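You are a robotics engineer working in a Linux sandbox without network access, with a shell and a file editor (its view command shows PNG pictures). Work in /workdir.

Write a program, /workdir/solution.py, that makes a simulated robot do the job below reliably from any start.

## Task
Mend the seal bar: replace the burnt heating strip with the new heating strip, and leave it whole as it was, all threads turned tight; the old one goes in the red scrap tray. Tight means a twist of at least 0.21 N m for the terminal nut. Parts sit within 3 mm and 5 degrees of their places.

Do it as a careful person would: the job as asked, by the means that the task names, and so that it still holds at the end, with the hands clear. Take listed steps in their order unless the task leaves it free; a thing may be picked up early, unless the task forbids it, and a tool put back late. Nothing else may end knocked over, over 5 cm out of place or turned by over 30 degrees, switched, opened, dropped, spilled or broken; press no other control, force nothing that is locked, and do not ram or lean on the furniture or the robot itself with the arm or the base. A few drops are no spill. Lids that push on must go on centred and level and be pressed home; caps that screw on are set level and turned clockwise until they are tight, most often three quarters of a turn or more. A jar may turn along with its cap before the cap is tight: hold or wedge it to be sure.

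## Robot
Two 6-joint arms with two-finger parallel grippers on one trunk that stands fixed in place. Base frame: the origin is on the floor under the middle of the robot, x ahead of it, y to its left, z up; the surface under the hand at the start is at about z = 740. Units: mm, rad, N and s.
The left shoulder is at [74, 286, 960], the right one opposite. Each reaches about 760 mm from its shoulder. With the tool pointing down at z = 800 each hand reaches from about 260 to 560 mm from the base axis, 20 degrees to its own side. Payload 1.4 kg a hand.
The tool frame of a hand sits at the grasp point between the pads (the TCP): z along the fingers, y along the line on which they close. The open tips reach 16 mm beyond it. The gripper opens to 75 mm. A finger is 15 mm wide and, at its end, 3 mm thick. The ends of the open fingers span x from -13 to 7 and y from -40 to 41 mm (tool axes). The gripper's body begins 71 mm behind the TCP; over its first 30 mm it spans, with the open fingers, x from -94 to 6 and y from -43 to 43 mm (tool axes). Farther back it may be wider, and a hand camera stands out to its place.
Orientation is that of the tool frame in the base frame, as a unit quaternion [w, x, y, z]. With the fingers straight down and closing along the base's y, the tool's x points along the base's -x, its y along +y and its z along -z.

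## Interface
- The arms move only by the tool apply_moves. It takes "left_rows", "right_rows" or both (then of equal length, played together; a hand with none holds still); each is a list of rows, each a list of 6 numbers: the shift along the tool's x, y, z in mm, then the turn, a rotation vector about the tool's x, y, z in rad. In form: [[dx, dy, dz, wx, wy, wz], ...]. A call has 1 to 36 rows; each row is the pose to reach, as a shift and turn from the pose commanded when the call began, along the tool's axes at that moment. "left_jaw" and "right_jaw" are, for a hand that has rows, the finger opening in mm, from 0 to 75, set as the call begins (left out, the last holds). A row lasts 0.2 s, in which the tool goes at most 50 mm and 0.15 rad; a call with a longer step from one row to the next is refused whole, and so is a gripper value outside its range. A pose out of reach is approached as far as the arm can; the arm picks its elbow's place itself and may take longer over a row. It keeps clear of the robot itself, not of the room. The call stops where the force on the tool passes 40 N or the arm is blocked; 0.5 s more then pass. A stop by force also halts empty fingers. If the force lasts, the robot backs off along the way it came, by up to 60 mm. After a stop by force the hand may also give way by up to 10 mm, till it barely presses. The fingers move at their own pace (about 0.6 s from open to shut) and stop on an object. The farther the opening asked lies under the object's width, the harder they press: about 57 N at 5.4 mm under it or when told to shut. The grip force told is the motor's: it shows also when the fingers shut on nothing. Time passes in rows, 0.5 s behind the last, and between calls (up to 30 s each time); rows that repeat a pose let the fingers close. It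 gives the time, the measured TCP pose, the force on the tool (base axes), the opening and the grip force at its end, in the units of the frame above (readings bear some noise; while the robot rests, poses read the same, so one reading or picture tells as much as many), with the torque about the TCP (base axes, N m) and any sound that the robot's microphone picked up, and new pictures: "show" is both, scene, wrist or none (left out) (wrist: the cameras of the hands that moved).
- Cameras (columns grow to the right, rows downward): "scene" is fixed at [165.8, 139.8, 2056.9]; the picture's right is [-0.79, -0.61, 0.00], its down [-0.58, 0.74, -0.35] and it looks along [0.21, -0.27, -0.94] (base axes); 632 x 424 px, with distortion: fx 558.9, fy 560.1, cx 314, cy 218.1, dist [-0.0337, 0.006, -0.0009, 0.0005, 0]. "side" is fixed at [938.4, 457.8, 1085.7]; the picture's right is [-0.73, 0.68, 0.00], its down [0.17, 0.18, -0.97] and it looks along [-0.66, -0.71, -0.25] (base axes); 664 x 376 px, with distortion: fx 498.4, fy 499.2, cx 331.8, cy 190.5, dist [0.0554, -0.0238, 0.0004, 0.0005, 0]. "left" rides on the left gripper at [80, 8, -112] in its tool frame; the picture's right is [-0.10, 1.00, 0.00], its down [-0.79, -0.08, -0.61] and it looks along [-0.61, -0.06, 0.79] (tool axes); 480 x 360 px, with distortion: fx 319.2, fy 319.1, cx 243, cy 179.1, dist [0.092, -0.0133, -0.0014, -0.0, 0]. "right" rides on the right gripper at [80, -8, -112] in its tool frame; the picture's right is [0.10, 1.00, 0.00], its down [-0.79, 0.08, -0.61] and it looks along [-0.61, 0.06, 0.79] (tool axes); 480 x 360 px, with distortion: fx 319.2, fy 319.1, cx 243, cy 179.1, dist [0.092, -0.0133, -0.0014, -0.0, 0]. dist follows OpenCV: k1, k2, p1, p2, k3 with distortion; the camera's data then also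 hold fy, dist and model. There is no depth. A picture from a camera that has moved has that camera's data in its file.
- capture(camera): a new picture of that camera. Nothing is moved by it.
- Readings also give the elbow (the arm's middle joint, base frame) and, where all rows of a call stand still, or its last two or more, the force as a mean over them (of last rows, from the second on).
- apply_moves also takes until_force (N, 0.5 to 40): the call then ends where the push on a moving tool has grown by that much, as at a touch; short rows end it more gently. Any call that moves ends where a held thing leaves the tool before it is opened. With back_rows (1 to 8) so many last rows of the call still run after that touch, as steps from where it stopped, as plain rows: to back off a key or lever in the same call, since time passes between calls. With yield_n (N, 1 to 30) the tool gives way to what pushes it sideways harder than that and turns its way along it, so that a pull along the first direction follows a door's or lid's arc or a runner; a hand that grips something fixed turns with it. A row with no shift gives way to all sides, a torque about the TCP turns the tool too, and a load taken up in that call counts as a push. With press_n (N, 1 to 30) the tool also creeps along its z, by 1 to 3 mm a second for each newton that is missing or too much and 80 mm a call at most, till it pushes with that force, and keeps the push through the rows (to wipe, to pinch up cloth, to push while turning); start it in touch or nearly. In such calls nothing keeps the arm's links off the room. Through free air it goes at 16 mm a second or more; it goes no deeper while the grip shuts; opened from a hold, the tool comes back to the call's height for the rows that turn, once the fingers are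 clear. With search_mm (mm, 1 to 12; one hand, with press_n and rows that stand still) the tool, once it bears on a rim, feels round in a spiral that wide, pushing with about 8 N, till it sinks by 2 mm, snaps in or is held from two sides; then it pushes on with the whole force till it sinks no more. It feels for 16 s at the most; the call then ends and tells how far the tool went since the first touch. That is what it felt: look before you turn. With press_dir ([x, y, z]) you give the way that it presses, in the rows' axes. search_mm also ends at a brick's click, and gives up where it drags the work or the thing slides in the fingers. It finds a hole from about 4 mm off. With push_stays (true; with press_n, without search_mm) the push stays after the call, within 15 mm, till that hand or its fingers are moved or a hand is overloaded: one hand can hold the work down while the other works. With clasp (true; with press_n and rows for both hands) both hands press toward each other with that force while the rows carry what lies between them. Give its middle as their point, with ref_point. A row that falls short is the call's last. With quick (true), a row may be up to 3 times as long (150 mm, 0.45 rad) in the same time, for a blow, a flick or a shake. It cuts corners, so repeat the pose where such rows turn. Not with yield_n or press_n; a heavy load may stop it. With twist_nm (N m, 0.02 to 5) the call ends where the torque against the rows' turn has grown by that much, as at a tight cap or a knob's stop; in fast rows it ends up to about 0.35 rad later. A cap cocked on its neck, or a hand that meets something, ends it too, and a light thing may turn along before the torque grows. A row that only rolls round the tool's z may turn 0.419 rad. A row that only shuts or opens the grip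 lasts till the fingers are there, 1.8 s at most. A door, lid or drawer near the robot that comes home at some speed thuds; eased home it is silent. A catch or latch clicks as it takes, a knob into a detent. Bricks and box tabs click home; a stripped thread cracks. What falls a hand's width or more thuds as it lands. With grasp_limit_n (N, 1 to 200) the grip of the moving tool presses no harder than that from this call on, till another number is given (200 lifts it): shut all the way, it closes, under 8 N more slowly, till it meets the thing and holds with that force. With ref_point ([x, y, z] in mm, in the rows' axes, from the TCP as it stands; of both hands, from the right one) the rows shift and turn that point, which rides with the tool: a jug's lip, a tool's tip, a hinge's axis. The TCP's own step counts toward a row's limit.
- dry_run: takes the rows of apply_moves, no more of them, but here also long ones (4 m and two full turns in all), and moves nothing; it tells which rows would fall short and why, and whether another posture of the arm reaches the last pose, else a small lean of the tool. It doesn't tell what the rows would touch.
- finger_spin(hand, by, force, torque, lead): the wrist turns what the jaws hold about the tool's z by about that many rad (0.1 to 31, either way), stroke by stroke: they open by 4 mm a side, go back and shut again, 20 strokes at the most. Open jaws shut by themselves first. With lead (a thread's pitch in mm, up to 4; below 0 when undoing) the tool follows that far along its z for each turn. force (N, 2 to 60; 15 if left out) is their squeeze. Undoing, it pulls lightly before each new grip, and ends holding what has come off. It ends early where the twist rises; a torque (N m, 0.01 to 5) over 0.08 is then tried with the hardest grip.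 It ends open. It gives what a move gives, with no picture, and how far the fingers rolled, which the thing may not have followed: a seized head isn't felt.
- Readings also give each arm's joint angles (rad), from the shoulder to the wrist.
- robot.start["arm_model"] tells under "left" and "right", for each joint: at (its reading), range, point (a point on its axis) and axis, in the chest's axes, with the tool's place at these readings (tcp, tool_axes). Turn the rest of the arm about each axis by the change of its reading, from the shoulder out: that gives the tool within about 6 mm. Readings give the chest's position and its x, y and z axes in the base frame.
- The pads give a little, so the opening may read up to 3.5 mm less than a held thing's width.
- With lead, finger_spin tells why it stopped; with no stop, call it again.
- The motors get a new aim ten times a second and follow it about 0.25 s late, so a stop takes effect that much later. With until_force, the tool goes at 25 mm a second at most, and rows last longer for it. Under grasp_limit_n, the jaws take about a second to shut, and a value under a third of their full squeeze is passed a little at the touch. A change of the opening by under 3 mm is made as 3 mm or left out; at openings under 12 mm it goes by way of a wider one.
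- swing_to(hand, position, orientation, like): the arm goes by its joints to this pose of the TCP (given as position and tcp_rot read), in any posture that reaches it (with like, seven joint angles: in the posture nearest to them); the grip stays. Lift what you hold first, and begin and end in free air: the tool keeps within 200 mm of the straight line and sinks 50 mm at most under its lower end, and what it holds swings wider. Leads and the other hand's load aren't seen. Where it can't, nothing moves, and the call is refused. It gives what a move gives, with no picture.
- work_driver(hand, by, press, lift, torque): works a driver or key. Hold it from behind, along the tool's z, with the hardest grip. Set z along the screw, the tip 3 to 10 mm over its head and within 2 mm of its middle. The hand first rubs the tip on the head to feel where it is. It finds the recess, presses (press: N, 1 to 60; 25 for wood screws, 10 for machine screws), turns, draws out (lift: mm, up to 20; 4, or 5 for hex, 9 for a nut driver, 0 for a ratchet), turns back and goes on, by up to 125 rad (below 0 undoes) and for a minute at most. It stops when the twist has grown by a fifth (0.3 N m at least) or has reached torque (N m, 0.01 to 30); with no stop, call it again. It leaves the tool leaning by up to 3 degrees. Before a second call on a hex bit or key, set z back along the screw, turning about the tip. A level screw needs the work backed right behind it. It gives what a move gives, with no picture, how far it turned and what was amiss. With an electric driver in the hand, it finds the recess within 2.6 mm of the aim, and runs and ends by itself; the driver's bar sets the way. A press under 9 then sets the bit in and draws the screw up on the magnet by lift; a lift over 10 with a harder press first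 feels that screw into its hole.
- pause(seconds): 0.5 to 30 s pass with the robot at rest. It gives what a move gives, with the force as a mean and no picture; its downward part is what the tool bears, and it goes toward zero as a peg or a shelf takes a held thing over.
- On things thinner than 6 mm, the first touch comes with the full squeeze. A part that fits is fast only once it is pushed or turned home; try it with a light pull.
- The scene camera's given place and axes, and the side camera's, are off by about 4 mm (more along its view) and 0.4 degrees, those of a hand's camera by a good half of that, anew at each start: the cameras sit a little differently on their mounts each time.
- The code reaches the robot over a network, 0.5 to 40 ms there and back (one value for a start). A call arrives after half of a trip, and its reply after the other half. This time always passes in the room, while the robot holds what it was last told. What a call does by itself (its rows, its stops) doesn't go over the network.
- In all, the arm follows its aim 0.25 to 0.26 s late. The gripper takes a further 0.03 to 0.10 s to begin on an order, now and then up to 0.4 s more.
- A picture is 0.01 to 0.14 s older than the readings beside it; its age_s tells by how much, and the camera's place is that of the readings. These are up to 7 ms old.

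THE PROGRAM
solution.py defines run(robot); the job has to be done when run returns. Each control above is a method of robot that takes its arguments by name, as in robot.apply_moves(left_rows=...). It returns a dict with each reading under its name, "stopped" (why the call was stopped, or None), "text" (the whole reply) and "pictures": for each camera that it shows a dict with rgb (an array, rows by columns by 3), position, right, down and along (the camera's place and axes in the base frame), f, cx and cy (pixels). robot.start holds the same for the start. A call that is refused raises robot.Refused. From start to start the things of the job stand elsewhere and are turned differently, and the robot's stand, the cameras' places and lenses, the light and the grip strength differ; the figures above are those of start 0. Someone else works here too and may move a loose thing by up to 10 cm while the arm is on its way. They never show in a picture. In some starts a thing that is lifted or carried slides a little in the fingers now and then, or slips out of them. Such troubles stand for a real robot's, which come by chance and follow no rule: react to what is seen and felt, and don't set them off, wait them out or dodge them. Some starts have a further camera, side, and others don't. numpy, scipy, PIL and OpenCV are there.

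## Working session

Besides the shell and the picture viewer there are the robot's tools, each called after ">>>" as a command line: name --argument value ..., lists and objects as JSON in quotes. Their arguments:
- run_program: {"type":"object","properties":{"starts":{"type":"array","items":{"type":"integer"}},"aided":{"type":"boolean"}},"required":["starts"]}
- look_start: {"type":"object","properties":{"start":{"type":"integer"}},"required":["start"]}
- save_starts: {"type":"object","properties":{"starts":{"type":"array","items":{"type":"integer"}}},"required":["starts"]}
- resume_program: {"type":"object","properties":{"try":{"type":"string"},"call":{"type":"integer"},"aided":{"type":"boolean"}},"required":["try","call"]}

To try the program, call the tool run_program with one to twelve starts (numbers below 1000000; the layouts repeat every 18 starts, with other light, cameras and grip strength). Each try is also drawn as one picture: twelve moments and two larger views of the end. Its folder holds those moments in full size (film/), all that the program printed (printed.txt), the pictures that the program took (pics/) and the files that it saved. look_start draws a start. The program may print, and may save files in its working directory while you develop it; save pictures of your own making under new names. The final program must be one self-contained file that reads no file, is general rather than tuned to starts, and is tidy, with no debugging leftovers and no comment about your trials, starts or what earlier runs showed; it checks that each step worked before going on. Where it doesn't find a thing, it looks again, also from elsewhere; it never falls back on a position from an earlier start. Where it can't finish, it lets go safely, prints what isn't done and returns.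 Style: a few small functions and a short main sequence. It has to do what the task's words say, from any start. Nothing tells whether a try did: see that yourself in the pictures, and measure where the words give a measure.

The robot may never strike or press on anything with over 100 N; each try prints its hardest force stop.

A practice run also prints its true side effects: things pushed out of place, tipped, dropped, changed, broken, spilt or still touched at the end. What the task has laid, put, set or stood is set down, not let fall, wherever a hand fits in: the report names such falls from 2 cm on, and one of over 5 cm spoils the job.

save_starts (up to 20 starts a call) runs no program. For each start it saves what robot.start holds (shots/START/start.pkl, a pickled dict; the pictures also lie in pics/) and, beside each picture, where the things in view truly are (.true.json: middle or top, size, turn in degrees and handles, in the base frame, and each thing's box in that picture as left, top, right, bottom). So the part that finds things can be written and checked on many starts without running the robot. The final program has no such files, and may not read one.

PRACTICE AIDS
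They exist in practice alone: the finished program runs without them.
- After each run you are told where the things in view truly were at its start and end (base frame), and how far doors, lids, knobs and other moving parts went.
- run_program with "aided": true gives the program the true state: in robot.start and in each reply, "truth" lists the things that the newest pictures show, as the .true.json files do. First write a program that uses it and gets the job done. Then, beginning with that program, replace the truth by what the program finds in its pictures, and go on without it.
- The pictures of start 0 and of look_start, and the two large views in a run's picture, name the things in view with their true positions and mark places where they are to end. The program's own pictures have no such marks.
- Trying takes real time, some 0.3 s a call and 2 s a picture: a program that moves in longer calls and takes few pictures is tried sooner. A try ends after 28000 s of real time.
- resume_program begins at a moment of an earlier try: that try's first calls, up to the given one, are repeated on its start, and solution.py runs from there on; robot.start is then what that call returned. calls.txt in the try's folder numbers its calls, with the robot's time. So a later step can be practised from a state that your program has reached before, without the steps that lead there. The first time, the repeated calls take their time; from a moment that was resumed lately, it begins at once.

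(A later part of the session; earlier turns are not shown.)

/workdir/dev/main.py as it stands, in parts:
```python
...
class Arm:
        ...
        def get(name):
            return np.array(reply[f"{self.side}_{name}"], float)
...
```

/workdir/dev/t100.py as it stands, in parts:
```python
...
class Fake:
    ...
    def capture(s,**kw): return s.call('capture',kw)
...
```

View /workdir/view/m90006a.jpg

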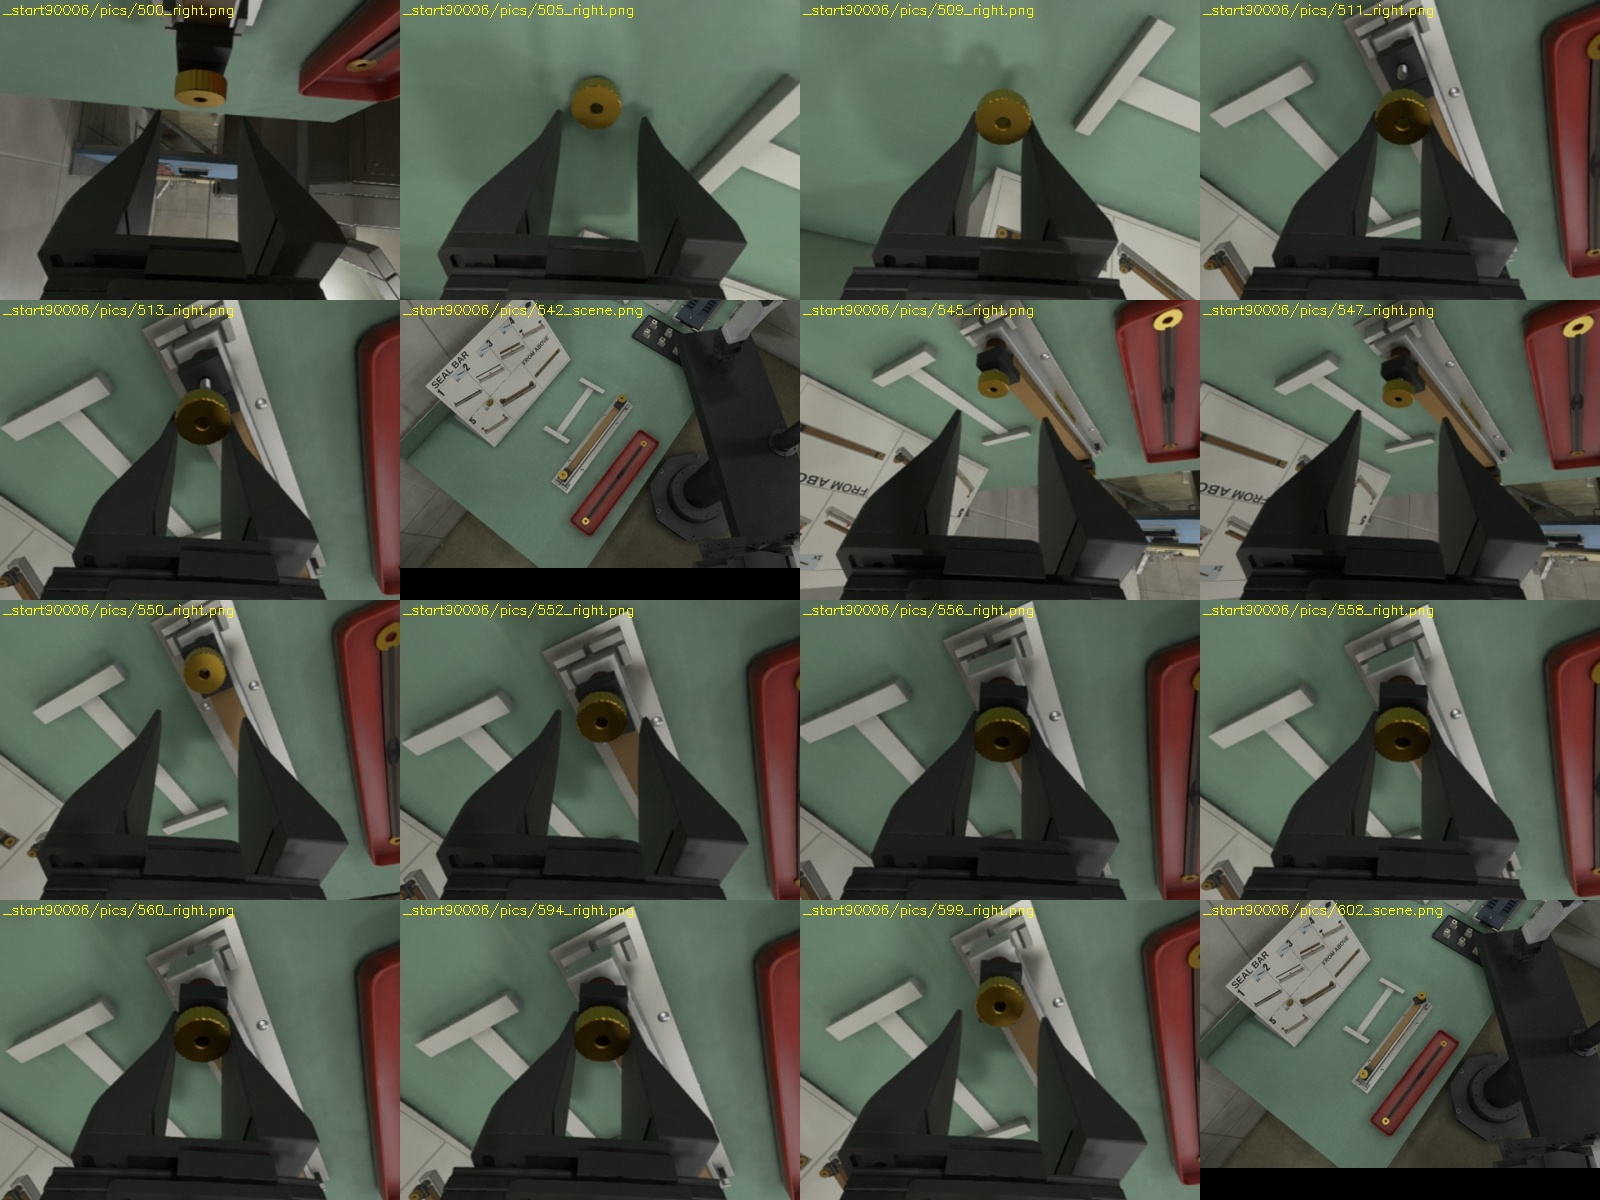

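```bash
cd /workdir && cp solution.py dev/main_082.py && cat > solution.py <<'EOF'
def run(robot):
    s = robot.start
    print("pos", s["right_position"], "force", s["right_ft_force"], "open", s["right_opening"])
    r = robot.capture(camera="right")
    for t in r["truth"]:
        if any(w in str(t.get("name")) for w in ("nut", "clamp", "bar")):
            print({k: v for k, v in t.items() if k not in ("box", "handles", "size")})
EOF
sed -n 160,240p dev/main.py; sed -n 818,843p dev/main.py; sed -n 929,1003p dev/main.py
```

```text
    return [Solid(rings[k] + rings[k + 1], BLACK, 0 if k else 1.5) for k in range(3)]


ENDS = (1, -1)
YAWS = [flat(yaw=k * np.pi / 9) for k in range(18)]
FINGERS = {side: finger(side) for side in ENDS}
PALM = [box((-94, 6), (-70, 70), (-100, -60), BLACK, 0)]
STAND = [box((-82, 160), (-430, 430), (793, 858), BLACK, 0)]
JIG = [box((-189.7, 189.7), (-33.5, 33.5), (0, 4), PLATE, 5)] + [
    box(np.multiply(a, x), np.multiply(b, y), (4, 18.7), STEEL)
    for a in ENDS for b in ENDS for x, y in (((161.5, 179), (19.5, 25.1)), ((179, 184.2), (2.5, 25.1)))]
BAR = [box((-175, 175), (-15.8, 15.8), (4, 26), STEEL, 4), box((-148, 148), (-3.5, 3.5), (26, 36), BROWN, 4)] + [
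    disc(a * STUD, *rest) for a in ENDS
    for rest in ((10, (26, 36), BROWN), (2.95, (36, STUD_TOP), STEEL))]
EYELETS = [disc(a * STUD, 11, (0.5, 3.6), BRASS) for a in ENDS]
NEW_STRIP, OLD_STRIP = ([box((-148.5, 148.5), (-7, 7), (0, 4), colour, 4)] + EYELETS for colour in (MICA, BURNT))
COVER = [box((-144, 144), (-10.9, 10.9), (13, 16), TAN), box((-130, 130), (-8, 8), (12.98, 13), SHADE, 0)] + [
    box((-x, x), np.multiply(a, y), *rest) for a in ENDS
    for x, y, *rest in ((144, (8, 10.9), (0, 13), TAN), (130, (7.98, 8), (0.02, 13), SHADE, 0))]
CLAMP = [box((-12.8, 13), (-12.8, 12.8), (0.3, 13.7), BLACK, 2), box((13, 25.8), (-12.8, 12.8), (3.5, 13.7), BLACK, 2),
         disc(0, 3.7, (0.28, 13.72), (8, 8, 8))]
NUT = [disc(0, 13.85, (5.3, 15.7), BRASS), disc(0, 7, (0, 5.3), BRASS), disc(0, 3.6, (-0.02, 15.72), (55, 52, 20))]
REST = [box((-102, 102), (-13, 13), (0, 3), PLATE, 5)] + [
    box((a * 102, a * 118), (-50, 50), (0, 14), PLATE) for a in ENDS]
TRAY = [box((-186, 186), (-39, 39), (0, 4), RED, 0)] + [    # only the outside of its rim shows as an edge
    box(np.multiply(a, x), np.multiply(a, y), z, RED, spacing) for a in ENDS for x, y, z, spacing in (
        ((-186, 186), (35, 41.5), (0, 24), 0), ((-176, 176), (41, 41.8), (22, 24), 5),
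        ((183, 189), (-38, 38), (0, 24), 0), ((188.5, 189.3), (-28, 28), (22, 24), 3))]


def lengthwise(xs, z):
    """Grips at some points along a long part."""
    return [((x, 0, z), 0) for x in xs]


class Part:
    """A thing and its place. `turns` are the yaws at which it looks the same, `falls` the other ways in which it can
    lie, `span` its three sizes between the fingers, `grips` the points and headings at which the fingertips may
    hold it, `spare` more of these that only serve off the bar, `core` the point by which it is turned over, `seat` its
    place on the bar, `rims` the levels at which it may catch on the way there and `tail` the distance to the end of a
    long part."""

    def __init__(self, name, solids, place=None, turns=2, falls=(), span=(), grips=(), spare=(), core=(0, 0, 0),
                 seat=np.eye(4), rims=(), tail=0.0):
        self.name, self.solids, self.place = name, solids, place
        self.span, self.grips, self.spare, self.core, self.seat, self.tail = span, grips, spare, core, seat, tail
        self.rims = np.subtract(rims, seat[2, 3])
        self.spine = np.outer(np.linspace(-tail, tail, 7 if tail else 1), (1, 0, 0))
        self.turns = [flat(yaw=2 * np.pi * k / turns) for k in range(turns)]
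        self.rests = [pose(turn=np.radians((roll, pitch, 0))) for roll, pitch in ((0, 0), *falls)]
        self.lay = self.refuge = None     # where it last lay, and where it can be set down
        self.lost = self.astray = False   # whether it has to be found anew, and whether it may lie askew on something
        self.undone = 0.0                 # the turns by which it is unscrewed

    def at(self, place):
        twin = copy(self)
        twin.place = place
        return twin

    def moved(self, motion):
        return self.at(motion @ self.place)

    def corners(self):
        return carry(self.place, np.concatenate([solid.corners for solid in self.solids]))

    def width(self, grip):
        return norm(self.span * grip[:3, 1])

    def resting(self, place, level):
        """The place, raised or lowered till the part touches the level."""
        return up(place, level - self.at(place).corners()[:, 2].min())

    def upright(self):
        """The place that the part would have if it had not rolled over."""
        rest = max(self.rests, key=lambda rest: rest[2, :3] @ self.place[2, :3])
        return self.place @ inv(self.resting(pose(self.core) @ rest @ inv(pose(self.core)), 0))

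    def fallen(self):
        return self.astray or self.place[2, 2] < 0.999


class Bench:
    """What is on the bench, and what the arms can do with it."""

    def __init__(self, robot):
        self.robot, self.arms = robot, [Arm(robot, "left", 0.0), Arm(robot, "right", -1.45)]
        self.arms[1].other, self.arms[0].other = self.arms
        self.top, self.jig, self.bar = Part("bench top", [], np.eye(4)), Part("jig", JIG), Part("seal bar", BAR)
        self.tray, self.rest = Part("scrap tray", TRAY), Part("strip rest", REST)
        self.new = Part("new strip", NEW_STRIP, span=(338, 14, 4), grips=lengthwise([-134], -5),
                        spare=lengthwise([-50, 50, 134], -5), seat=flat(z=36), rims=(STUD_TOP, SHANK), tail=STUD)
        self.old = Part("burnt strip", OLD_STRIP, span=(338, 14, 4), grips=lengthwise([-40, 40, 100], -4.5),
                        spare=lengthwise([-134, 134], -4.5), seat=flat(z=36), tail=STUD)
        self.cover = Part("cover", COVER, falls=[(90, 0), (-90, 0), (180, 0)], span=(288, 22, 16),
                          grips=lengthwise([-120], 4), spare=lengthwise([-40, 40, 120], 4), core=(0, 0, 8),
                          seat=flat(z=27), rims=[40], tail=144)
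        self.clamps = [Part("end clamp", CLAMP, turns=1, falls=[(90, 0), (-90, 0), (180, 0), (0, -90)],
                            span=(39, 26, 14), grips=[((2, 0, 2), 0), ((2, 0, 2), np.pi)], core=(6.5, 0, 7),
                            spare=[((6.5, 0, 2), np.pi / 2), ((6.5, 0, 2), -np.pi / 2)],
                            seat=flat(end * STUD, 0, 40, np.pi * (end > 0)), rims=(STUD_TOP, SHANK)) for end in ENDS]
        self.nuts = [Part("terminal nut", NUT, turns=12, falls=[(0, 35), (0, 90), (0, 180)], span=(28, 28, 16),
                          grips=[((0, 0, 2.5), 0)], core=(0, 0, 10.5),
                          seat=flat(end * STUD, 0, SHANK), rims=[STUD_TOP]) for end in ENDS]
        self.mounted = [self.bar, self.old, self.cover, *self.clamps, *self.nuts]
        self.parts, self.strange, self.at_first = [], np.zeros(MAP.shape[:2]), None
        self.attempt, self.dice = 0, np.random.default_rng(0)

    def look(self, arm, *targets):
        """Takes a picture by the hand, and by it corrects the arm, the bar, the targets and the load. Tells whether the
        bar was seen clearly."""
        arm.picture()
        firm = [part for part in self.mounted if part is self.bar or part in self.nuts and part not in targets]
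        slack = [part for part in self.mounted if part not in firm and (part.tail or part not in targets)]
        clear = arm.orient([self.jig, *firm], slack, self.but(self.jig, *firm, *slack))
        if not arm.errors.errors:
            raise Mishap(f"the {arm.side} hand does not see the jig")
        if clear:
            centred = self.jig.place @ inv(self.bar.place)    # the bar has a little play in its jig
            motion = arm.sight([part.moved(centred) for part in firm], self.but(*firm), loose(0.8, 0.3), 0, CLEAR)
            for part in self.mounted if motion is not None else []:
                part.place = motion @ centred @ part.place
        for part in targets:
            if part in self.clamps and part in self.mounted:
                swivels = [self.bar.place @ part.seat @ turn for turn in YAWS]
                part.place = self.likeliest(arm, part, self.doubt(part), swivels)[0]
            self.pin(arm, part, self.doubt(part), FAINT if part.fallen() else SEEN)
            if part in self.mounted:
                part.place[2, 3] = max(part.place[2, 3], TABLE + part.seat[2, 3])
        if arm.load:
            arm.sight_load(self.but(arm.load))
        return clear

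    def doubt(self, part, mm=4):
        """How far a part may be from where it is thought to be."""
        if part in self.mounted and part in self.nuts:
            return leeway(0.5, 0.5, 2, 0, 0, 0)
        axes = block_diag(flat(yaw=heading_of(part.place))[:3, :3], part.place[:3, :3])
        if part in self.mounted and part is self.cover:
            return axes @ leeway(6, 1.5, 0.1, 0, 0, 0.7) @ axes.T
        if part.astray:
            return axes @ leeway(mm, mm, mm / 2, 8, *((3, 1.5) if part.tail else (8, 8))) @ axes.T
        return loose(1.5 if part in self.mounted else mm, 10 if part in self.clamps + self.nuts else 0.7)

    def likeliest(self, arm, part, doubt, guesses):
        """The place near one of the guesses at which a part fits the hand's last picture best, and how well it does."""
        def tried(T):
            motion, share, _ = fit(arm.view, [part.at(T)], others, pose(T[:3, 3]), doubt)
            if part.tail:    # the more edges a guess explains, the better; it should neither float nor sink in
                share *= (Outline(arm.view, [part.at(motion @ T)], others).weight.sum() / 150) ** 0.3
                share -= np.clip(abs(self.hover(part, motion @ T)) / 35 - 0.05, 0, 0.25)
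            return motion @ T, share - 0.03 * (part in self.mounted) * norm(gap(T, part.place)[3:])

        others = self.but(part) + arm.hand()
        return max(map(tried, guesses), key=lambda found: found[1])

    def pin(self, arm, part, doubt, least):
        """Corrects the place of a part by the hand's last picture."""
        motion = arm.sight([part], self.but(part), doubt, 600, least)
        part.lost = motion is None
        if part.lost:
            raise Mishap(f"the {part.name} is not seen at its place")
        part.place = motion @ part.place

    def vantages(self, arms, part, points, away):
        """Arms and their poses for a look at one of some points of a part, the best first. It shows best from its side,
        except for the end of a long one."""
        heights, axis, views = self.heights(), part.place[:3, 2 if part in self.nuts else 0], []
        for arm, p, heading, lean in product(arms, carry(part.place, points), np.linspace(-1.2, 1.2, 5), LEANS[:5]):
            T = pinch(p, arm.bearing(p) + heading, lean) @ flat(30, 0, -away)
            askance = lean ** 4 if part.tail else 2 - 2 * abs(T[:3, 1] @ axis) + abs(lean - 0.5)
            views.append((arm.strain(T, heights) + askance + 0.6 * (arm.aside is not None) + self.whim(), arm, T))
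        return [(arm, T) for cost, arm, T in sorted(views, key=lambda view: view[0]) if cost < np.inf]

    def peer(self, part, points):
        """Looks from some way off at one of some points of a part. Gives the arm."""
        for arm, T in self.vantages(self.arms, part, points, 100)[:3]:
            with suppress(Mishap):
                self.use(arm, T[:3, 3])
                arm.travel(T, jaw=45)
                self.look(arm)
                return arm
        raise Mishap(f"neither hand can look at the {part.name}")
```

>>> resume_program --try "082_start90006" --call 464 --aided true

```text
start 90006: the program ran to its end; ended at 1111 s after 1 calls; force stops 0; side effects: sb nut is still touched; picture: runs/083_start90006/film.png
truly, at the start (base frame, mm): new heating strip middle [537.0, -245.0, 756.0], turned -132.0 degrees; non-stick cover middle [510.0, -135.0, 775.0], turned -135.0 degrees; end clamp middle [616.0, -29.0, 787.0], turned -135.0 degrees; end clamp middle [403.0, -242.0, 787.0], turned 45.0 degrees; terminal nut middle [622.0, -23.0, 802.0], turned -135.0 degrees; terminal nut middle [398.0, -247.0, 802.0], turned -135.0 degrees; scrap top [457.0, 7.0, 744.0], turned -137.0 degrees; seal bar middle [510.0, -135.0, 775.0], turned -135.0 degrees; strip rest middle [556.0, -261.0, 747.0], turned -132.0 degrees; red scrap tray middle [457.0, 7.0, 752.0], turned -137.0 degrees; figure six type block middle [152.0, -432.0, 761.0], turned -135.0 degrees; dash type block middle [105.0, -385.0, 761.0], turned -135.0 degrees; figure eight type block middle [199.0, -479.0, 761.0], turned -135.0 degrees; type tray middle [158.0, -473.0, 746.0], turned -135.0 degrees; figure seven type block middle [245.0, -525.0, 761.0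], turned -135.0 degrees; slash type block middle [117.0, -467.0, 761.0], turned -135.0 degrees
truly, at the end (base frame, mm): new heating strip middle [510.0, -135.0, 778.0], turned -135.0 degrees; non-stick cover middle [510.0, -134.0, 775.0], turned -135.0 degrees; end clamp middle [617.0, -28.0, 787.0], turned -135.0 degrees; end clamp middle [403.0, -241.0, 787.0], turned 45.0 degrees; terminal nut middle [622.0, -23.0, 802.0], turned 1.0 degrees; terminal nut middle [407.0, -248.0, 813.0], turned -165.0 degrees; burnt heating strip middle [461.0, 8.0, 746.0], turned -136.0 degrees; scrap top [460.0, 9.0, 744.0], turned -137.0 degrees; seal bar middle [510.0, -134.0, 775.0], turned -135.0 degrees; strip rest middle [556.0, -261.0, 747.0], turned -132.0 degrees; red scrap tray middle [460.0, 9.0, 752.0], turned -137.0 degrees; figure eight type block middle [199.0, -479.0, 761.0], turned -135.0 degrees; figure six type block middle [152.0, -432.0, 761.0], turned -135.0 degrees; figure seven type block middle [245.0, -525.0, 761.0], turned -135.0 degrees; dash type block middle [105.0, -385.0, 761.0], turned -135.0 degrees; type tray middle [158.0, -473.0, 746.0], turned -135.0 degrees
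pos [414.1, -246.1, 821.5] force [1.8, 1.2, 4.7] open 25.6
{'name': 'end clamp', 'centre': [617.0, -28.0, 787.0], 'yaw': -135.0, 'tilt': 0, 'foot_top_z': [780.0, 794.0]}
{'name': 'end clamp', 'centre': [403.0, -241.0, 787.0], 'yaw': 45.0, 'tilt': 0, 'foot_top_z': [780.0, 794.0]}
{'name': 'terminal nut', 'centre': [622.0, -23.0, 802.0], 'yaw': 1.0, 'tilt': 0, 'foot_top_z': [794.0, 810.0]}
{'name': 'terminal nut', 'centre': [407.0, -248.0, 813.0], 'yaw': -165.0, 'tilt': 0, 'foot_top_z': [805.0, 821.0]}
{'name': 'seal bar', 'centre': [510.0, -134.0, 775.0], 'yaw': -135.0, 'tilt': 0, 'foot_top_z': [744.0, 805.0]}
```

```bash
cd /workdir && cp dev/main_082.py solution.py; uptime; nproc; ls runs | tail -30 | tr '\n' ' '; sed -n 456,491p dev/main.py; sed -n 565,621p dev/main.py; sed -n 686,816p dev/main.py
```

```text
 12:31:03 up 15:38,  0 users,  load average: 0.00, 0.00, 0.28
2
078_start70010 079_start4005 080_start4005 081_start81000 081_start81001 081_start81002 081_start81003 081_start81005 081_start81006 081_start81008 081_start81010 081_start81012 081_start81013 081_start81014 081_start81015 082_start90000 082_start90001 082_start90002 082_start90003 082_start90004 082_start90005 082_start90006 082_start90007 082_start90010 082_start90012 082_start90013 082_start90015 083_start90006 c1 replay # ---------------------------------------------------------------- the arms

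class Errors:
    """Learns from sightings how far a hand truly is from where it is read. It is a Gaussian process over the offsets
    of the joints, their sag under the hand's weight, an offset of the whole stand and one of the tool. The joints'
    offsets also change with the posture and partly with each move."""
    FIXED = np.r_[np.radians([0.6, 0.6, 0.6, 2.5, 1.5, 3.3]), np.radians([0, 0.15, 0.15, 0.7, 0.5, 0.5]),
                  10, 10, 3, np.radians([0.6, 0.6, 0.3]), 2, 2, 2.5, np.radians([0.25, 0.25, 0.25])] ** 2
    BY_POSTURE = np.r_[np.radians([0.13, 0.15, 0.08, 0.12, 0.2, 0.2]), np.zeros(18)] ** 2
    PASSING = np.r_[np.radians([0.13, 0.07, 0.04, 0.06, 0.06, 0.06]), np.zeros(18)] ** 2

    def __init__(self):
        self.states, self.errors, self.noises = [np.zeros((0, 6)), np.zeros(0), np.zeros((0, 6, 24))], [], []
        self.inverse, self.weights = np.zeros((0, 0)), np.zeros(0)

    def kinship(self, a, b):
        apart = ((a[0][:, None] - b[0]) ** 2).sum(2)[..., None]
        fresh = 0.7 ** np.abs(a[1][:, None] - b[1])[..., None]
        shared = self.FIXED + self.BY_POSTURE * np.exp(-apart) + self.PASSING * np.exp(-10 * apart) * fresh
        blocks = (a[2][:, None] * shared[:, :, None]) @ b[2].transpose(0, 2, 1)
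        return blocks.transpose(0, 2, 1, 3).reshape(6 * len(a[0]), 6 * len(b[0]))

    def mean(self, state):
        return self.kinship(state, self.states) @ self.weights

    def doubt(self, state):
        k = self.kinship(state, self.states)
        return self.kinship(state, state) - k @ self.inverse @ k.T

    def learn(self, state, error, noise):
        self.states = [np.concatenate(pair)[-120:] for pair in zip(self.states, state)]
        self.errors, self.noises = [*self.errors, error][-120:], [*self.noises, noise][-120:]
        self.inverse = inv(self.kinship(self.states, self.states) + block_diag(*self.noises))
        self.weights = self.inverse @ np.concatenate(self.errors)


    def read(self, reply):
        """Takes in the readings of a reply and gives the angles of the motors."""
        def get(name):
            return np.array(reply[f"{self.side}_{name}"], float)
        T = pose(get("position"), Rotation.from_quat(np.roll(get("tcp_rot"), -1)).as_matrix())
        motors = self.solve(T, get("joint angles")[self.JOINTS])[0]
        self.link = np.clip(self.link, motors[0] - self.PLAY, motors[0] + self.PLAY)
        self.q, self.opening, self.twist = np.r_[self.link, motors[1:]], float(get("opening")), get("moment")[2]
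        self.place_load()
        return motors

    def halt(self, reply):
        """After a stop the robot aims at about where the arm has got to; what that is off by has to be learnt anew."""
        self.aim, self.gain = self.read(reply), 0.6

    def state(self, q):
        """The posture, the count of moves and how each source of error moves the tool."""
        T, J = self.chain(q)
        weight = (levered(T[:3, :3] @ (-5, 0, -110)) @ J)[2] / 100
        sources = np.c_[J, J * weight, levered(T[:3, 3] - [400, 0, TABLE]), block_diag(T[:3, :3], T[:3, :3])]
        return q[None], np.array([self.moves]), sources[None]

    def where(self):
        return nudge(self.chain(self.q)[0], self.errors.mean(self.state(self.q)))

    def misread(self, T, q):
        """The pose that is read when the tool is truly at T, in a posture near q."""
        return nudge(T, -self.errors.mean(self.state(q)))

    def place_load(self):
        if self.load:
            self.load.place = self.where() @ self.hold

    def pinches(self):
        """Whether the fingers are shut on something of the width that they were after."""
        return -3.5 < self.opening - self.width < 0.7

    def holds(self):
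        return self.load is not None and abs(self.opening - self.width) < 4

    def unload(self, place):
        """Notes that the load now rests at the place, and gives it."""
        part, self.load = self.load, None
        part.place, part.astray = place, False
        return part

    def holding(self, place, z=0.0, spot=(0, 0), rise=0.0, sway=0.0):
        """The pose of the tool that has the load z over a place and at a spot along that place's axes. The far end of a
        long load is higher by `rise` and to the side by `sway`."""
        tail = self.load.tail
        turn = np.array([0, -rise, sway]) / (2 * tail or np.inf)
        return up(place, z) @ pose((spot[0] - tail, spot[1], 0), turn) @ flat(tail) @ inv(self.hold)

    def hand(self):
        T = self.where()
        return [Part("finger", FINGERS[s], T @ flat(y=s * self.opening / 2)) for s in ENDS] + [Part("palm", PALM, T)]

    def send(self, aims, **options):
        """Plays the aims of the joints as rows. Gives why they were stopped, if they were."""
        while aims:
            steps = [q for a, b in zip([self.aim] + aims, aims) for q in self.split(a, b)]
            back, batch, aims = inv(self.chain(self.aim)[0]), steps[:36], steps[36:]
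            rows = [gap(back @ self.chain(q)[0], np.eye(4)).round(7).tolist() for q in batch]
            reply = self.robot.apply_moves(**{f"{self.side}_rows": rows}, **options)
            self.moves += 1
            if reply["stopped"]:
                self.halt(reply)
                self.other.halt(reply)
                return reply["stopped"]
            if "out of reach" in reply["text"]:
                self.halt(reply)
                continue
            for self.aim in batch:
                self.link = np.clip(self.link, self.aim[0] - 2 * self.PLAY, self.aim[0] + 2 * self.PLAY)
            self.read(reply)
        return None

    def move(self, *goals, pace=35.0, jaw=None, twist=None):
        """Sets the fingers, if asked to, and then passes through the goals. Only a given twist may cut that short."""
        path, options = self.track(goals, pace), {}
        if jaw is not None:
            options[f"{self.side}_jaw"] = float(jaw)
        if twist:
            options["twist_nm"] = twist
        stopped = self.send([self.aim] * (0 if jaw is None else 3) + self.led(path), **options)
        if stopped and not twist:
            raise Mishap(stopped)
        return path

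    def goto(self, *goals, **options):
        """A move through free air, from which the arm also learns how it sags."""
        before = self.q
        target = self.move(*goals, **options)[-1]
        self.bias += self.gain * np.clip(target - self.q, -0.012, 0.012) * (np.abs(self.q - before) > 0.004)
        self.gain = max(0.2, 0.75 * self.gain)

    def travel(self, goal, **options):
        """A move over the bench that keeps clear of what may be tall."""
        load = [carry(self.hold, self.load.spine)] if self.load else []
        self.goto(*self.route(self.where(), goal, *load)[1], goal, **options)

    def rise(self, pace=20.0):
        """Straight up, till the fingertips or what they hold can pass over everything on the bench."""
        lowest = self.load.corners()[:, 2].min() if self.load else self.where()[2, 3] - 15
        if lowest < TABLE + CARRY - 5:
            self.move(up(self.where(), TABLE + CARRY - lowest), pace=pace)

    def folded(self, bearing):
        return flat(*self.points[0, :2], 0, bearing) @ pinch((190, 0, TABLE + 250))

    def tuck(self, aside=0.0):
        """Folds the arm up near its shoulder, out of the way of the other arm and of the scene camera."""
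        self.rise()
        bearing = self.waiting - aside * np.sign(self.points[0, 1])
        self.goto(self.folded(self.bearing(self.where()[:3, 3])), self.folded(bearing), pace=45)
        self.aside = aside

    def picture(self):
        """Takes a picture by the hand's camera. The fingertips in the first one tell how the camera sits."""
        self.view = View(self.robot.capture(camera=self.side)["pictures"][self.side], self.where() @ self.mount)
        if not self.errors.errors:
            T, hand = self.where(), self.hand()
            frame = pose(self.view.place[:3, 3], T[:3, :3])
            motion, share, _ = fit(self.view, hand[:2], hand[2:], frame, leeway(2.5, 2.5, 2.5, 0, 0, 0))
            if share > 0.35:
                self.mount = inv(motion @ T) @ self.view.place
                self.view.place = T @ self.mount

    def doubt(self):
        return 2 * self.errors.doubt(self.state(self.q)) + leeway(0.5, 0.5, 0.5, 0.15, 0.15, 0.15)

    def learn(self, seen, info, doubt):
        """Takes in the pose at which the tool was seen, given a doubt about the things that showed it."""
        noise = 2 * inv(info + inv(leeway(50, 50, 50, 10, 10, 10))) + leeway(0.18, 0.18, 0.18, 0.08, 0.08, 0.08)
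        self.errors.learn(self.state(self.q), gap(seen, self.chain(self.q)[0]), noise + doubt)
        self.place_load()
        self.view.place = self.where() @ self.mount

    def orient(self, firm, slack, others):
        """Corrects the arm by the firm parts in the last picture; the slack ones help to find them. Tells whether they
        were seen clearly."""
        T, others, doubt = self.where(), others + self.hand(), self.doubt()
        wide = 6 * doubt + leeway(2, 2, 2, 0.7, 0.7, 0.7) if self.errors.errors else doubt
        rough, share, _ = wary_fit(self.view, firm + slack, others, pose(T[:3, 3]), doubt, wide, 0.04)
        firm, slack = ([part.moved(rough) for part in parts] for parts in (firm, slack))
        fine, sure, info = fit(self.view, firm, slack + others, pose((rough @ T)[:3, 3]), leeway(3, 3, 3, 1, 1, 1), 0)
        clear = min(share, sure) > SEEN and max(share, sure) > CLEAR
        if clear:
            self.learn(inv(fine @ rough) @ T, info, 0)
        return clear

    def sight(self, movers, others, doubt, tries=600, least=SEEN):
        """Fits standing parts to the last picture and shares the misfit out between the arm's error and the parts'
        place. Gives the motion that corrects that place, or None if the picture does not show them."""
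        T, place = self.where(), movers[0].place
        there, back = levered(place[:3, 3] - T[:3, 3]), levered(T[:3, 3] - place[:3, 3])
        both = doubt + there @ self.doubt() @ there.T
        motion, share, info = fit(self.view, movers, others + self.hand(), pose(place[:3, 3]), both, tries)
        if share < least:
            return None
        self.learn(nudge(T, -back @ gap(motion @ place, place)), there.T @ info @ there, back @ doubt @ back.T)
        free = np.diag(doubt) > np.diag(leeway(0.2, 0.2, 0.2, 0.01, 0.01, 0.01))
        return nudge(place, gap(self.where() @ inv(T) @ motion @ place, place) * free) @ inv(place)

    def sight_load(self, others):
        """Finds how the load sits in the fingers; it may have slid down."""
        def tried(slide):
            motion, share, _ = wary_fit(self.view, [self.load.moved(slide)], others, slide @ pads, firm, slid, 0.15)
            return motion @ slide, share

        T, others = self.where(), others + self.hand()
        if not self.holds():
            raise Mishap(f"the {self.load.name} has left the fingers")
        self.load.place, pads = T @ self.gripped, T @ flat(z=12)
        firm = leeway(1, 0.4, 0.5, 0.4, 0.4, 0.4)
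        slid = firm + np.pad(9 * np.outer(T[2, :3], T[2, :3]), (0, 3))
        motion, share = tried(np.eye(4))
        if share < CLEAR or gap(motion @ pads, pads)[2] > 3:
            lower = max((tried(flat(z=-drop)) for drop in (7, 14)), key=lambda found: found[1])
            motion, share = lower if lower[1] > min(share + 0.15, 0.6) else (motion, share)
        if share > SEEN:
            self.hold = inv(T) @ motion @ self.load.place
            if norm(gap(motion @ pads, pads)[:3]) > 3:
                self.gripped = self.hold
        self.place_load()


# ---------------------------------------------------------------- the bench
```

```bash
cd /workdir && cat dev/dbg.py; cat dev/sol.sh; cat dev/t99.py; ls runs/081_start81006 | head -60 | tr '\n' ' '
```

```text
"dev wrapper: logging, overlays, checkpoints"
import sys,time,pickle,traceback
sys.path.insert(0,'/workdir/dev')
import main
from main import *
np.set_printoptions(suppress=True,precision=1,linewidth=220)
deg=np.radians
def overlay(view, movers, others=(), k=2, gain=0.7):
    o = Outline(view, list(movers), list(others))
    im = cv2.resize((255 * (view.rgb[..., ::-1] / 255) ** gain).astype(np.uint8), None, fx=k, fy=k, interpolation=cv2.INTER_CUBIC)
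    if len(o.P):
        off, found = o.measure(2.5)
        for p, d, f in zip(view.pixels(o.xy), off, found):
            cv2.circle(im, tuple(np.round(((p + .5) * k - .5) * 8).astype(int)), 8, (255, 0, 0) if f > .4 and abs(d) < 1 else (0, 0, 255), -1, cv2.LINE_AA, 3)
    return im
def six(v): return '(%.1f %.1f %.1f|%.1f %.1f %.1f)'%(*v[:3],*np.degrees(v[3:]))
def yaw_of(T): return np.degrees(np.arctan2(T[1,0],T[0,0]))
class Logged:
    def __init__(s, robot):
        s.robot, s.start, s.Refused, s.log, s.n = robot, robot.start, robot.Refused, [dict(call='start', r=robot.start,n=0)], 0
    def __getattr__(s, name):
        if name.startswith('__'): raise AttributeError(name)
        def f(**kw):
            r = getattr(s.robot, name)(**kw); s.n += 1
            s.log.append(dict(call=name, kw=kw, r=r, n=s.n))
            odd=[k for k in r if ' ' in k and not k.startswith(('left_','right_','chest','stops so far')) and 'joints allow' not in k]
            if r.get('stopped') or odd: say('  !!',s.n,(r.get('stopped') or '').split(';')[0],[(k,r[k]) for k in odd if not k.startswith('stopped')][:4])
            return r
        return f
    def __reduce__(s): return (type(None), ())
    def truths(s,*names):
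        r=[l['r'] for l in s.log if 'truth' in l['r'] and l['r'].get('pictures')]
        return [(t['name'][:9],t.get('centre'),t.get('yaw'),t.get('tilt')) for t in r[-1]['truth'] if 'centre' in t and any(n in t['name'] for n in names)] if r else ''
OUT=None;R=None;last={};FITS=[]
SOLIDS={'jig':'JIG','seal bar':'BAR','scrap tray':'TRAY','strip rest':'REST','new strip':'NEW_STRIP','burnt strip':'OLD_STRIP','cover':'COVER','end clamp':'CLAMP','terminal nut':'NUT','palm':'PALM','stand':'STAND'}
def slim(p): return (p.name+('' if p.name!='finger' else '+' if p.solids[0].corners[:,1].max()>1 else '-'),p.place.copy())
def fat(name,place): return Part(name,main.FINGERS[1 if name[-1]=='+' else -1] if name.startswith('finger') else getattr(main,SOLIDS[name]),place)
def records(run):
    log={l['n']:l['r'] for l in pickle.load(open(f'/workdir/runs/{run}/log.pkl','rb'))}
    for f in pickle.load(open(f'/workdir/runs/{run}/fits.pkl','rb')):
        r=log[f['n']];f=dict(f)
        if not r.get('pictures'): continue
        f['view']=View(list(r['pictures'].values())[0],f['place']);f['truth']=r.get('truth');f['camera']=list(r['pictures'])[0]
        f['movers']=[fat(*p) for p in f['movers']];f['others']=[fat(*p) for p in f['others']];yield f
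def say(*a):
    print(*a,file=OUT,flush=True)
def patch(cls,name):
    def deco(f):
        old=getattr(cls,name)
        setattr(cls,name,lambda *a,**k:f(old,*a,**k))
    return deco
@patch(main,'fit')
def _(old,view,movers,*a,**k):
    r=old(view,movers,*a,**k);last.setdefault('fits',[]).append((movers[0].name,r[1]))
    FITS.append(dict(n=R.n if R else 0,place=view.place.copy(),movers=[slim(p) for p in movers],others=[slim(p) for p in a[0]],args=a[1:],kw=k,result=r));return r
@patch(main,'search')
def _(old,view,movers,*a):
    rs=list(old(view,movers,*a));say('  search',movers[0].name,' | '.join('%.2f %s %.1f'%(w,(m@movers[0].place)[:3,3],yaw_of(m@movers[0].place)) for w,m in rs));return rs
@patch(main,'likely_places')
def _(old,view,movers,odds,backdrop=None):
    rs=list(old(view,movers,odds,backdrop))
    if backdrop: say('  changes',R.n,movers[0].name,' | '.join('%.2f %s %.0f'%(w,P[:2,3],yaw_of(P)) for w,P in rs))
    return rs
@patch(Arm,'orient')
def _(old,A,*a):
    T=A.where();n=len(last.setdefault('fits',[]));r=old(A,*a)
    if any(f[1] for f in last['fits'][n:]): last['line']+=' | jig '+'/'.join('%.2f'%f[1] for f in last['fits'][n:])+(' arm'+six(gap(A.where(),T)) if r else ' unclear')
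    return r
@patch(Arm,'sight')
def _(old,A,movers,others,doubt,*a):
    T=A.where();m=old(A,movers,others,doubt,*a);sh=last['fits'][-1][1];P=movers[0].place
    if sh: last['line']+=' | %s %.2f'%(movers[0].name[:9],sh)+('' if m is None else ' %.1f %.1f %.1f %.1f°'%(*gap(m@P,P)[:3],np.degrees(gap(m@P,P)[5]))+(' pitch %.1f'%np.degrees((m@P)[2,0]) if abs((m@P)[2,0])>1e-3 else ''))
    return m
@patch(Arm,'sight_load')
def _(old,A,others):
    F=flat(z=12);H=A.gripped;n=len(last['fits']);alone=last.get('line') is None
    if alone: last['line']=''
    try: old(A,others)
    finally:
        last['line']+=' | load '+'/'.join('%.2f'%f[1] for f in last['fits'][n:])+six(gap(inv(F)@A.hold@inv(H)@F,np.eye(4)))
        if alone: say('  held',R.n,last['line']);last['line']=None;cv2.imwrite(f'ov_{R.n:03d}.jpg',overlay(A.view,[A.load],A.hand()))
@patch(Bench,'check_far_end')
def _(old,B,part):
    try: return old(B,part)
    finally:
        fs=[f for f in FITS[-2:] if f['movers'][0][0]==part.name]
        say('  far end',' | '.join('%.2f %s'%(f['result'][1],carry(inv(part.place)@f['result'][0]@part.place,(part.tail,0,0))-(part.tail,0,0)) for f in fs))
@patch(Arm,'picture')
def _(old,A):
    m=A.mount;old(A);last['view']=v=A.view
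    if not A.errors.errors: say('  fingers %.2f'%last['fits'][-1][1],six(gap(A.mount,m)))
    return v
@patch(Bench,'look')
def _(old,B,A,*t,**k):
    last['line']=''
    try: return old(B,A,*t,**k)
    finally:
        if A.load:
            P=inv(B.bar.place)@A.load.place;e={'new strip':-158,'cover':-144}.get(A.load.name,0)
            if abs(P[1,3])<10: last['line']+=' at %s'%carry(P,(e,0,0))+(' far %s'%carry(P,(-e,0,0)) if e else '')
        say('  look',R.n,last['line']+'');last['line']=None;cv2.imwrite(f'ov_{R.n:03d}.jpg',overlay(last['view'],B.parts,A.hand()))
@patch(Arm,'move')
def _(old,A,*g,**k):
    try: return old(A,*g,**k)
    finally:
        r=R.log[-1]['r']
        if VERBOSE and k.get('pace')!=4 and (k.get('pace',35)<8 or len(g)>2 or not g or VERBOSE>1) and A.side+'_opening' in r:
            say('    move',R.n,A.side[0],six(gap(A.where(),g[-1])) if g else '','F',np.array(r[A.side+'_ft_force']),'M %.2f jaw %.1f'%(A.twist,A.opening))
@patch(Bench,'plan')
def _(old,B,part,support,places):
    t=time.time();c,A,grip,turn,k=r=old(B,part,support,places);P=support.place@places[k]
    say('  plan %.1fs cost %.1f'%(time.time()-t,c),A.side,'lean %.0f'%np.degrees(np.arccos(-grip[2,2])),'grip',grip[:3,3],'to',P[:3,3],'%.0f'%yaw_of(P));return r
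@patch(Bench,'face')
def _(old,B,nut,way):
    A,g=r=old(B,nut,way);say('  face',A.side,'lean %.0f'%np.degrees(np.arccos(-g[0][2,2])),len(g));return r
VERBOSE=1
def _mishap(self,*a):
    Exception.__init__(self,*a);say('  MISHAP',R.n,*a,'<'.join(f.name for f in traceback.extract_stack()[-2:-9:-1] if f.filename.endswith('main.py')))
Mishap.__init__=_mishap
@patch(Bench,'offset')
def _(old,B,part,seat):
    P=inv(B.bar.place@seat)@part.place;say('    at',old(B,part,seat),carry(P,(part.tail,0,0)) if part.tail else '');return old(B,part,seat)
def lie(P): return '%s yaw %.0f z-axis %s'%(P[:3,3],yaw_of(P),np.round(P[:3,2]*100).astype(int))
@patch(Bench,'likeliest')
def _(old,B,A,part,*a):
    n0=len(FITS);r=old(B,A,part,*a);best={}
    for f in FITS[n0:]:
        z=f['movers'][0][1][2,:3];k='U' if z[2]>.9 else 'D' if z[2]<-.9 else 'L' if z[1]>.9 else 'R' if z[1]<-.9 else 'E' if abs(z[0])>.9 else 'T';best[k]=max(best.get(k,0),f['result'][1])
    del FITS[n0:];last['ways']=last.get('ways','')+' {'+' '.join('%s%.0f'%(k,v*100) for k,v in best.items())+'}';return r
@patch(Bench,'pin')
def _(old,B,A,part,*a):
    ways=last.pop('ways','')
    if last.get('line') is not None: return old(B,A,part,*a)
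    last['line']=''
    try: return old(B,A,part,*a)
    finally:
        say('  pin',R.n,last['line'],lie(part.place),'astray'*int(part.astray),ways,R.truths(part.name[:3] if part.tail>150 else part.name[-4:]));last['line']=None
        cv2.imwrite(f'ov_{R.n:03d}.jpg',overlay(A.view,B.parts,A.hand()))
@patch(Bench,'take')
def _(old,B,A,part,grip):
    if part.fallen() and not part.tail:
        G=part.refuge[0].place@part.refuge[1];say('  tumble',A.side,'lean %.0f -> %.0f'%tuple(np.degrees(np.arcsin((P@grip)[2,0]*-1)) for P in (part.place,G)),'to',lie(G))
    return old(B,A,part,grip)
View.__getstate__=lambda v:{k:x for k,x in v.__dict__.items() if k not in ('rgb','slopes')}
def _set(v,d): v.__dict__.update(d,rgb=d['pic']['rgb'].astype(np.float32),slopes={})
View.__setstate__=_set
def refresh(B):
    if isinstance(B.at_first[0],View): B.at_first=[B.at_first[0]]*3,B.at_first[1]
    F=Bench(type('X',(),dict(start=pickle.load(open('/workdir/shots/0/start.pkl','rb')))))
    def allparts(b): return [b.jig,b.bar,b.tray,b.rest,b.new,b.old,b.cover,*b.clamps,*b.nuts]
    for p,f in zip(allparts(B),allparts(F)): p.__dict__.update({k:v for k,v in f.__dict__.items() if k!='place' and (k not in ('lay','refuge','lost','astray','undone') or k not in p.__dict__)})
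    for o,f in [(B,F),*zip(B.arms,F.arms)]: o.__dict__.update({k:v for k,v in f.__dict__.items() if k not in o.__dict__})
    B.arms[1].other,B.arms[0].other=B.arms
    return B
def go(robot,resume=None,until=None,extra=None,back=0,drops=(),carried=0.25):
    global OUT,R,DICE
    DICE=np.random.default_rng(int(sum(p['rgb'].sum() for p in robot.start.get('pictures',{}).values()))+len(drops))
    OUT=open('dbg.txt','w');R=robot=Logged(robot);first=0
    try:
        if resume:
            R.n=resume[1];first,B=pickle.load(open('/workdir/runs/%s/ck_%d.pkl'%resume,'rb'));B.robot=R;first-=back
            for A in B.arms:
                A.robot=R
                if 'tucked' in A.__dict__: A.aside=0 if A.__dict__.pop('tucked') else None
            refresh(B)
        else: B=Bench(R)
        steps=steps_of(B)
        for k in range(first,until or len(steps)):
            name,step,*parts=steps[k];say('STEP',k,name,'n=%d t=%.0f'%(R.n,R.log[-1]['r'].get('t',0)))
            last['drop']=k in drops and ('carry' if DICE.random()<carried else 'rise')
            B.persist(step,*parts)
            say('  truth',R.truths('heating','cover','end clamp','terminal'))
            for A in B.arms: A.view=None
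            pickle.dump((k+1,B),open(f'ck_{R.n}.pkl','wb'))
        if extra: extra(B)
        else: B.withdraw()
        say('DONE')
    except Exception as e:
        say(traceback.format_exc());print('FAILED',repr(e))
    finally:
        pickle.dump(R.log,open('log.pkl','wb'));pickle.dump(FITS,open('fits.pkl','wb'))
TRACE=0
def trace(A,what):
    if TRACE:
        r=R.capture(camera=A.side);cv2.imwrite(f'tr_{R.n:03d}.jpg',r['pictures'][A.side]['rgb'][...,::-1])
        say('    trace',R.n,what,'tip z %.1f'%carry(A.where(),(0,0,14.7))[2],R.truths('end clamp','terminal'))
@patch(Bench,'stroke')
def _(old,B,A,*a,**k):
    r=old(B,A,*a,**k);trace(A,'stroke');return r
@patch(Bench,'swing_back')
def _(old,B,A,*a,**k):
    r=old(B,A,*a,**k);trace(A,'back');return r
@patch(Bench,'creep')
def _(old,B,A,*a,**k):
    r=old(B,A,*a,**k)
    if r: trace(A,'crept')
    return r

def touch(B):
    "how deep are the fingertips truly"
    nut=B.nuts[0]
    for A in B.arms:
        for lean in deg([0,30]):
            H=B.heights()
            c=[(A.strain(T,H)+min(abs(norm(s[:2,3]-e[:2])-80)+abs(gap(s,flat(yaw=np.arctan2(*(e-s[:3,3])[1::-1])))[5])*60 for e in carry(B.bar.place,[(-140,0,0),(140,0,0)]))/20,T) for s in B.spots(nut) if norm(s[:2,3]-B.bar.place[:2,3])<260 for T in [s@pinch((0,0,0),0,lean)]]
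            cost,T=min(c,key=lambda x:x[0])
            if cost>4: continue
            B.use(A,T[:3,3]);A.goto(up(T,110),jaw=30);B.look(A);A.goto(up(T,25));B.look(A)
            zs=[]
            for z in (8,6,4,2,0,-2,-4,-6):
                A.move(up(T,z),pace=2);zs.append(carry(A.where(),(-1.2+6.1*lean,0,14.7))[2]-TABLE)
            B.look(A)
            say('TOUCH',A.side,'lean %.0f'%np.degrees(lean),np.array(zs),'seen',np.array([min(p.corners()[:,2]) for p in A.hand()[:2]])-TABLE,'F',R.log[-2]['r'][A.side+'_ft_force'])
            A.rise()
    B.withdraw()

def drop(A):
    last['drop']=None;P=A.load.place
    for jaw in (A.opening+3.5,0): A.read(R.apply_moves(**{A.side+'_rows':[[0]*6],A.side+'_jaw':float(jaw)}))
    R.pause(seconds=2);R.capture(camera='scene')
    say('  DROP',A.load.name,'at',P[:3,3],'->',R.truths(A.load.name[:3] if A.load.tail>150 else A.load.name[-4:]));raise Mishap('dropped')
@patch(Arm,'rise')
def _(old,A,**k):
    if A.load and last.get('drop')=='rise':
        A.move(up(A.where(),DICE.uniform(28,50)),pace=7);drop(A)
    return old(A,**k)
@patch(Arm,'goto')
def _(old,A,*g,**k):
    if A.load and last.get('drop')=='carry':
        path=A.track(g,20);A.send(A.led(path[:int(DICE.uniform(0,1)*len(path))+1]));drop(A)
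    return old(A,*g,**k)
@patch(Bench,'rub')
def _(old,B,A,part,grip,way):
    say('  drag',R.n,A.side,part.name,np.array(way[0]),np.array(way[-1]));return old(B,A,part,grip,way)

def true_shift():
    tr={t['name'][:3]:t for t in R.log[-1]['r'].get('truth') or []}
    if 'non' not in tr or 'sea' not in tr: return None
    return np.subtract(tr['non']['centre'],tr['sea']['centre'])
@patch(Bench,'cover_shift')
def _(old,B):
    s=old(B);t=true_shift();A=[a for a in B.arms if a.aside is None][0];C=inv(B.bar.place)@A.view.place
    say('  SHIFT',R.n,'%.1f'%s,'true',None if t is None else t@B.bar.place[:3,:3],A.side,'cam',C[:3,3]);return s
def slides(B):
    B.cover_shift()
    for by in 3,-3:
        B.slide_cover(by);B.slide_cover(-B.cover_shift());B.cover_shift()
#!/bin/bash
cat > /workdir/solution.py <<X
import sys
sys.path.insert(0,'/workdir/dev')
import dbg
def run(robot):
    dbg.go(robot$1)
X
date
import pickle,sys,numpy as np
np.set_printoptions(suppress=True,precision=1,linewidth=200)
log=pickle.load(open('/workdir/runs/%s/log.pkl'%sys.argv[1],'rb'))
for l in log:
    if int(sys.argv[2])<=l['n']<=int(sys.argv[3]):
        r=l['r'];kw=l.get('kw',{})
        print(l['n'],l['call'],{k:(len(v) if k.endswith('rows') else v) for k,v in kw.items()},'t',r.get('t'),r.get('stopped'))
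        for s in 'left','right':
            if s+'_rows' in kw: print('    ',s,r[s+'_position'],r[s+'_opening'],r[s+'_grasp_force'],r[s+'_ft_force'])
        print('    ',[ (k,r[k]) for k in r if not k.startswith(('left_','right_','chest')) and k not in ('t','text','pictures','truth','stopped')])
        if r.get('pictures'): print('    ',[(t['centre'],t.get('tilt')) for t in r['truth'] if 'nut' in t['name']])
calls.txt ck_111.pkl ck_175.pkl ck_192.pkl ck_209.pkl ck_226.pkl ck_246.pkl ck_271.pkl ck_297.pkl ck_322.pkl ck_343.pkl ck_364.pkl ck_468.pkl ck_495.pkl ck_547.pkl ck_549.pkl ck_9.pkl dbg.txt film film.png fits.pkl log.pkl ov_012.jpg ov_014.jpg ov_016.jpg ov_018.jpg ov_020.jpg ov_093.jpg ov_096.jpg ov_098.jpg ov_103.jpg ov_106.jpg ov_111.jpg ov_114.jpg ov_116.jpg ov_118.jpg ov_120.jpg ov_158.jpg ov_161.jpg ov_163.jpg ov_167.jpg ov_170.jpg ov_175.jpg ov_178.jpg ov_180.jpg ov_184.jpg ov_187.jpg ov_192.jpg ov_195.jpg ov_197.jpg ov_201.jpg ov_204.jpg ov_209.jpg ov_212.jpg ov_214.jpg ov_218.jpg ov_221.jpg ov_226.jpg ov_229.jpg ov_231.jpg 
```

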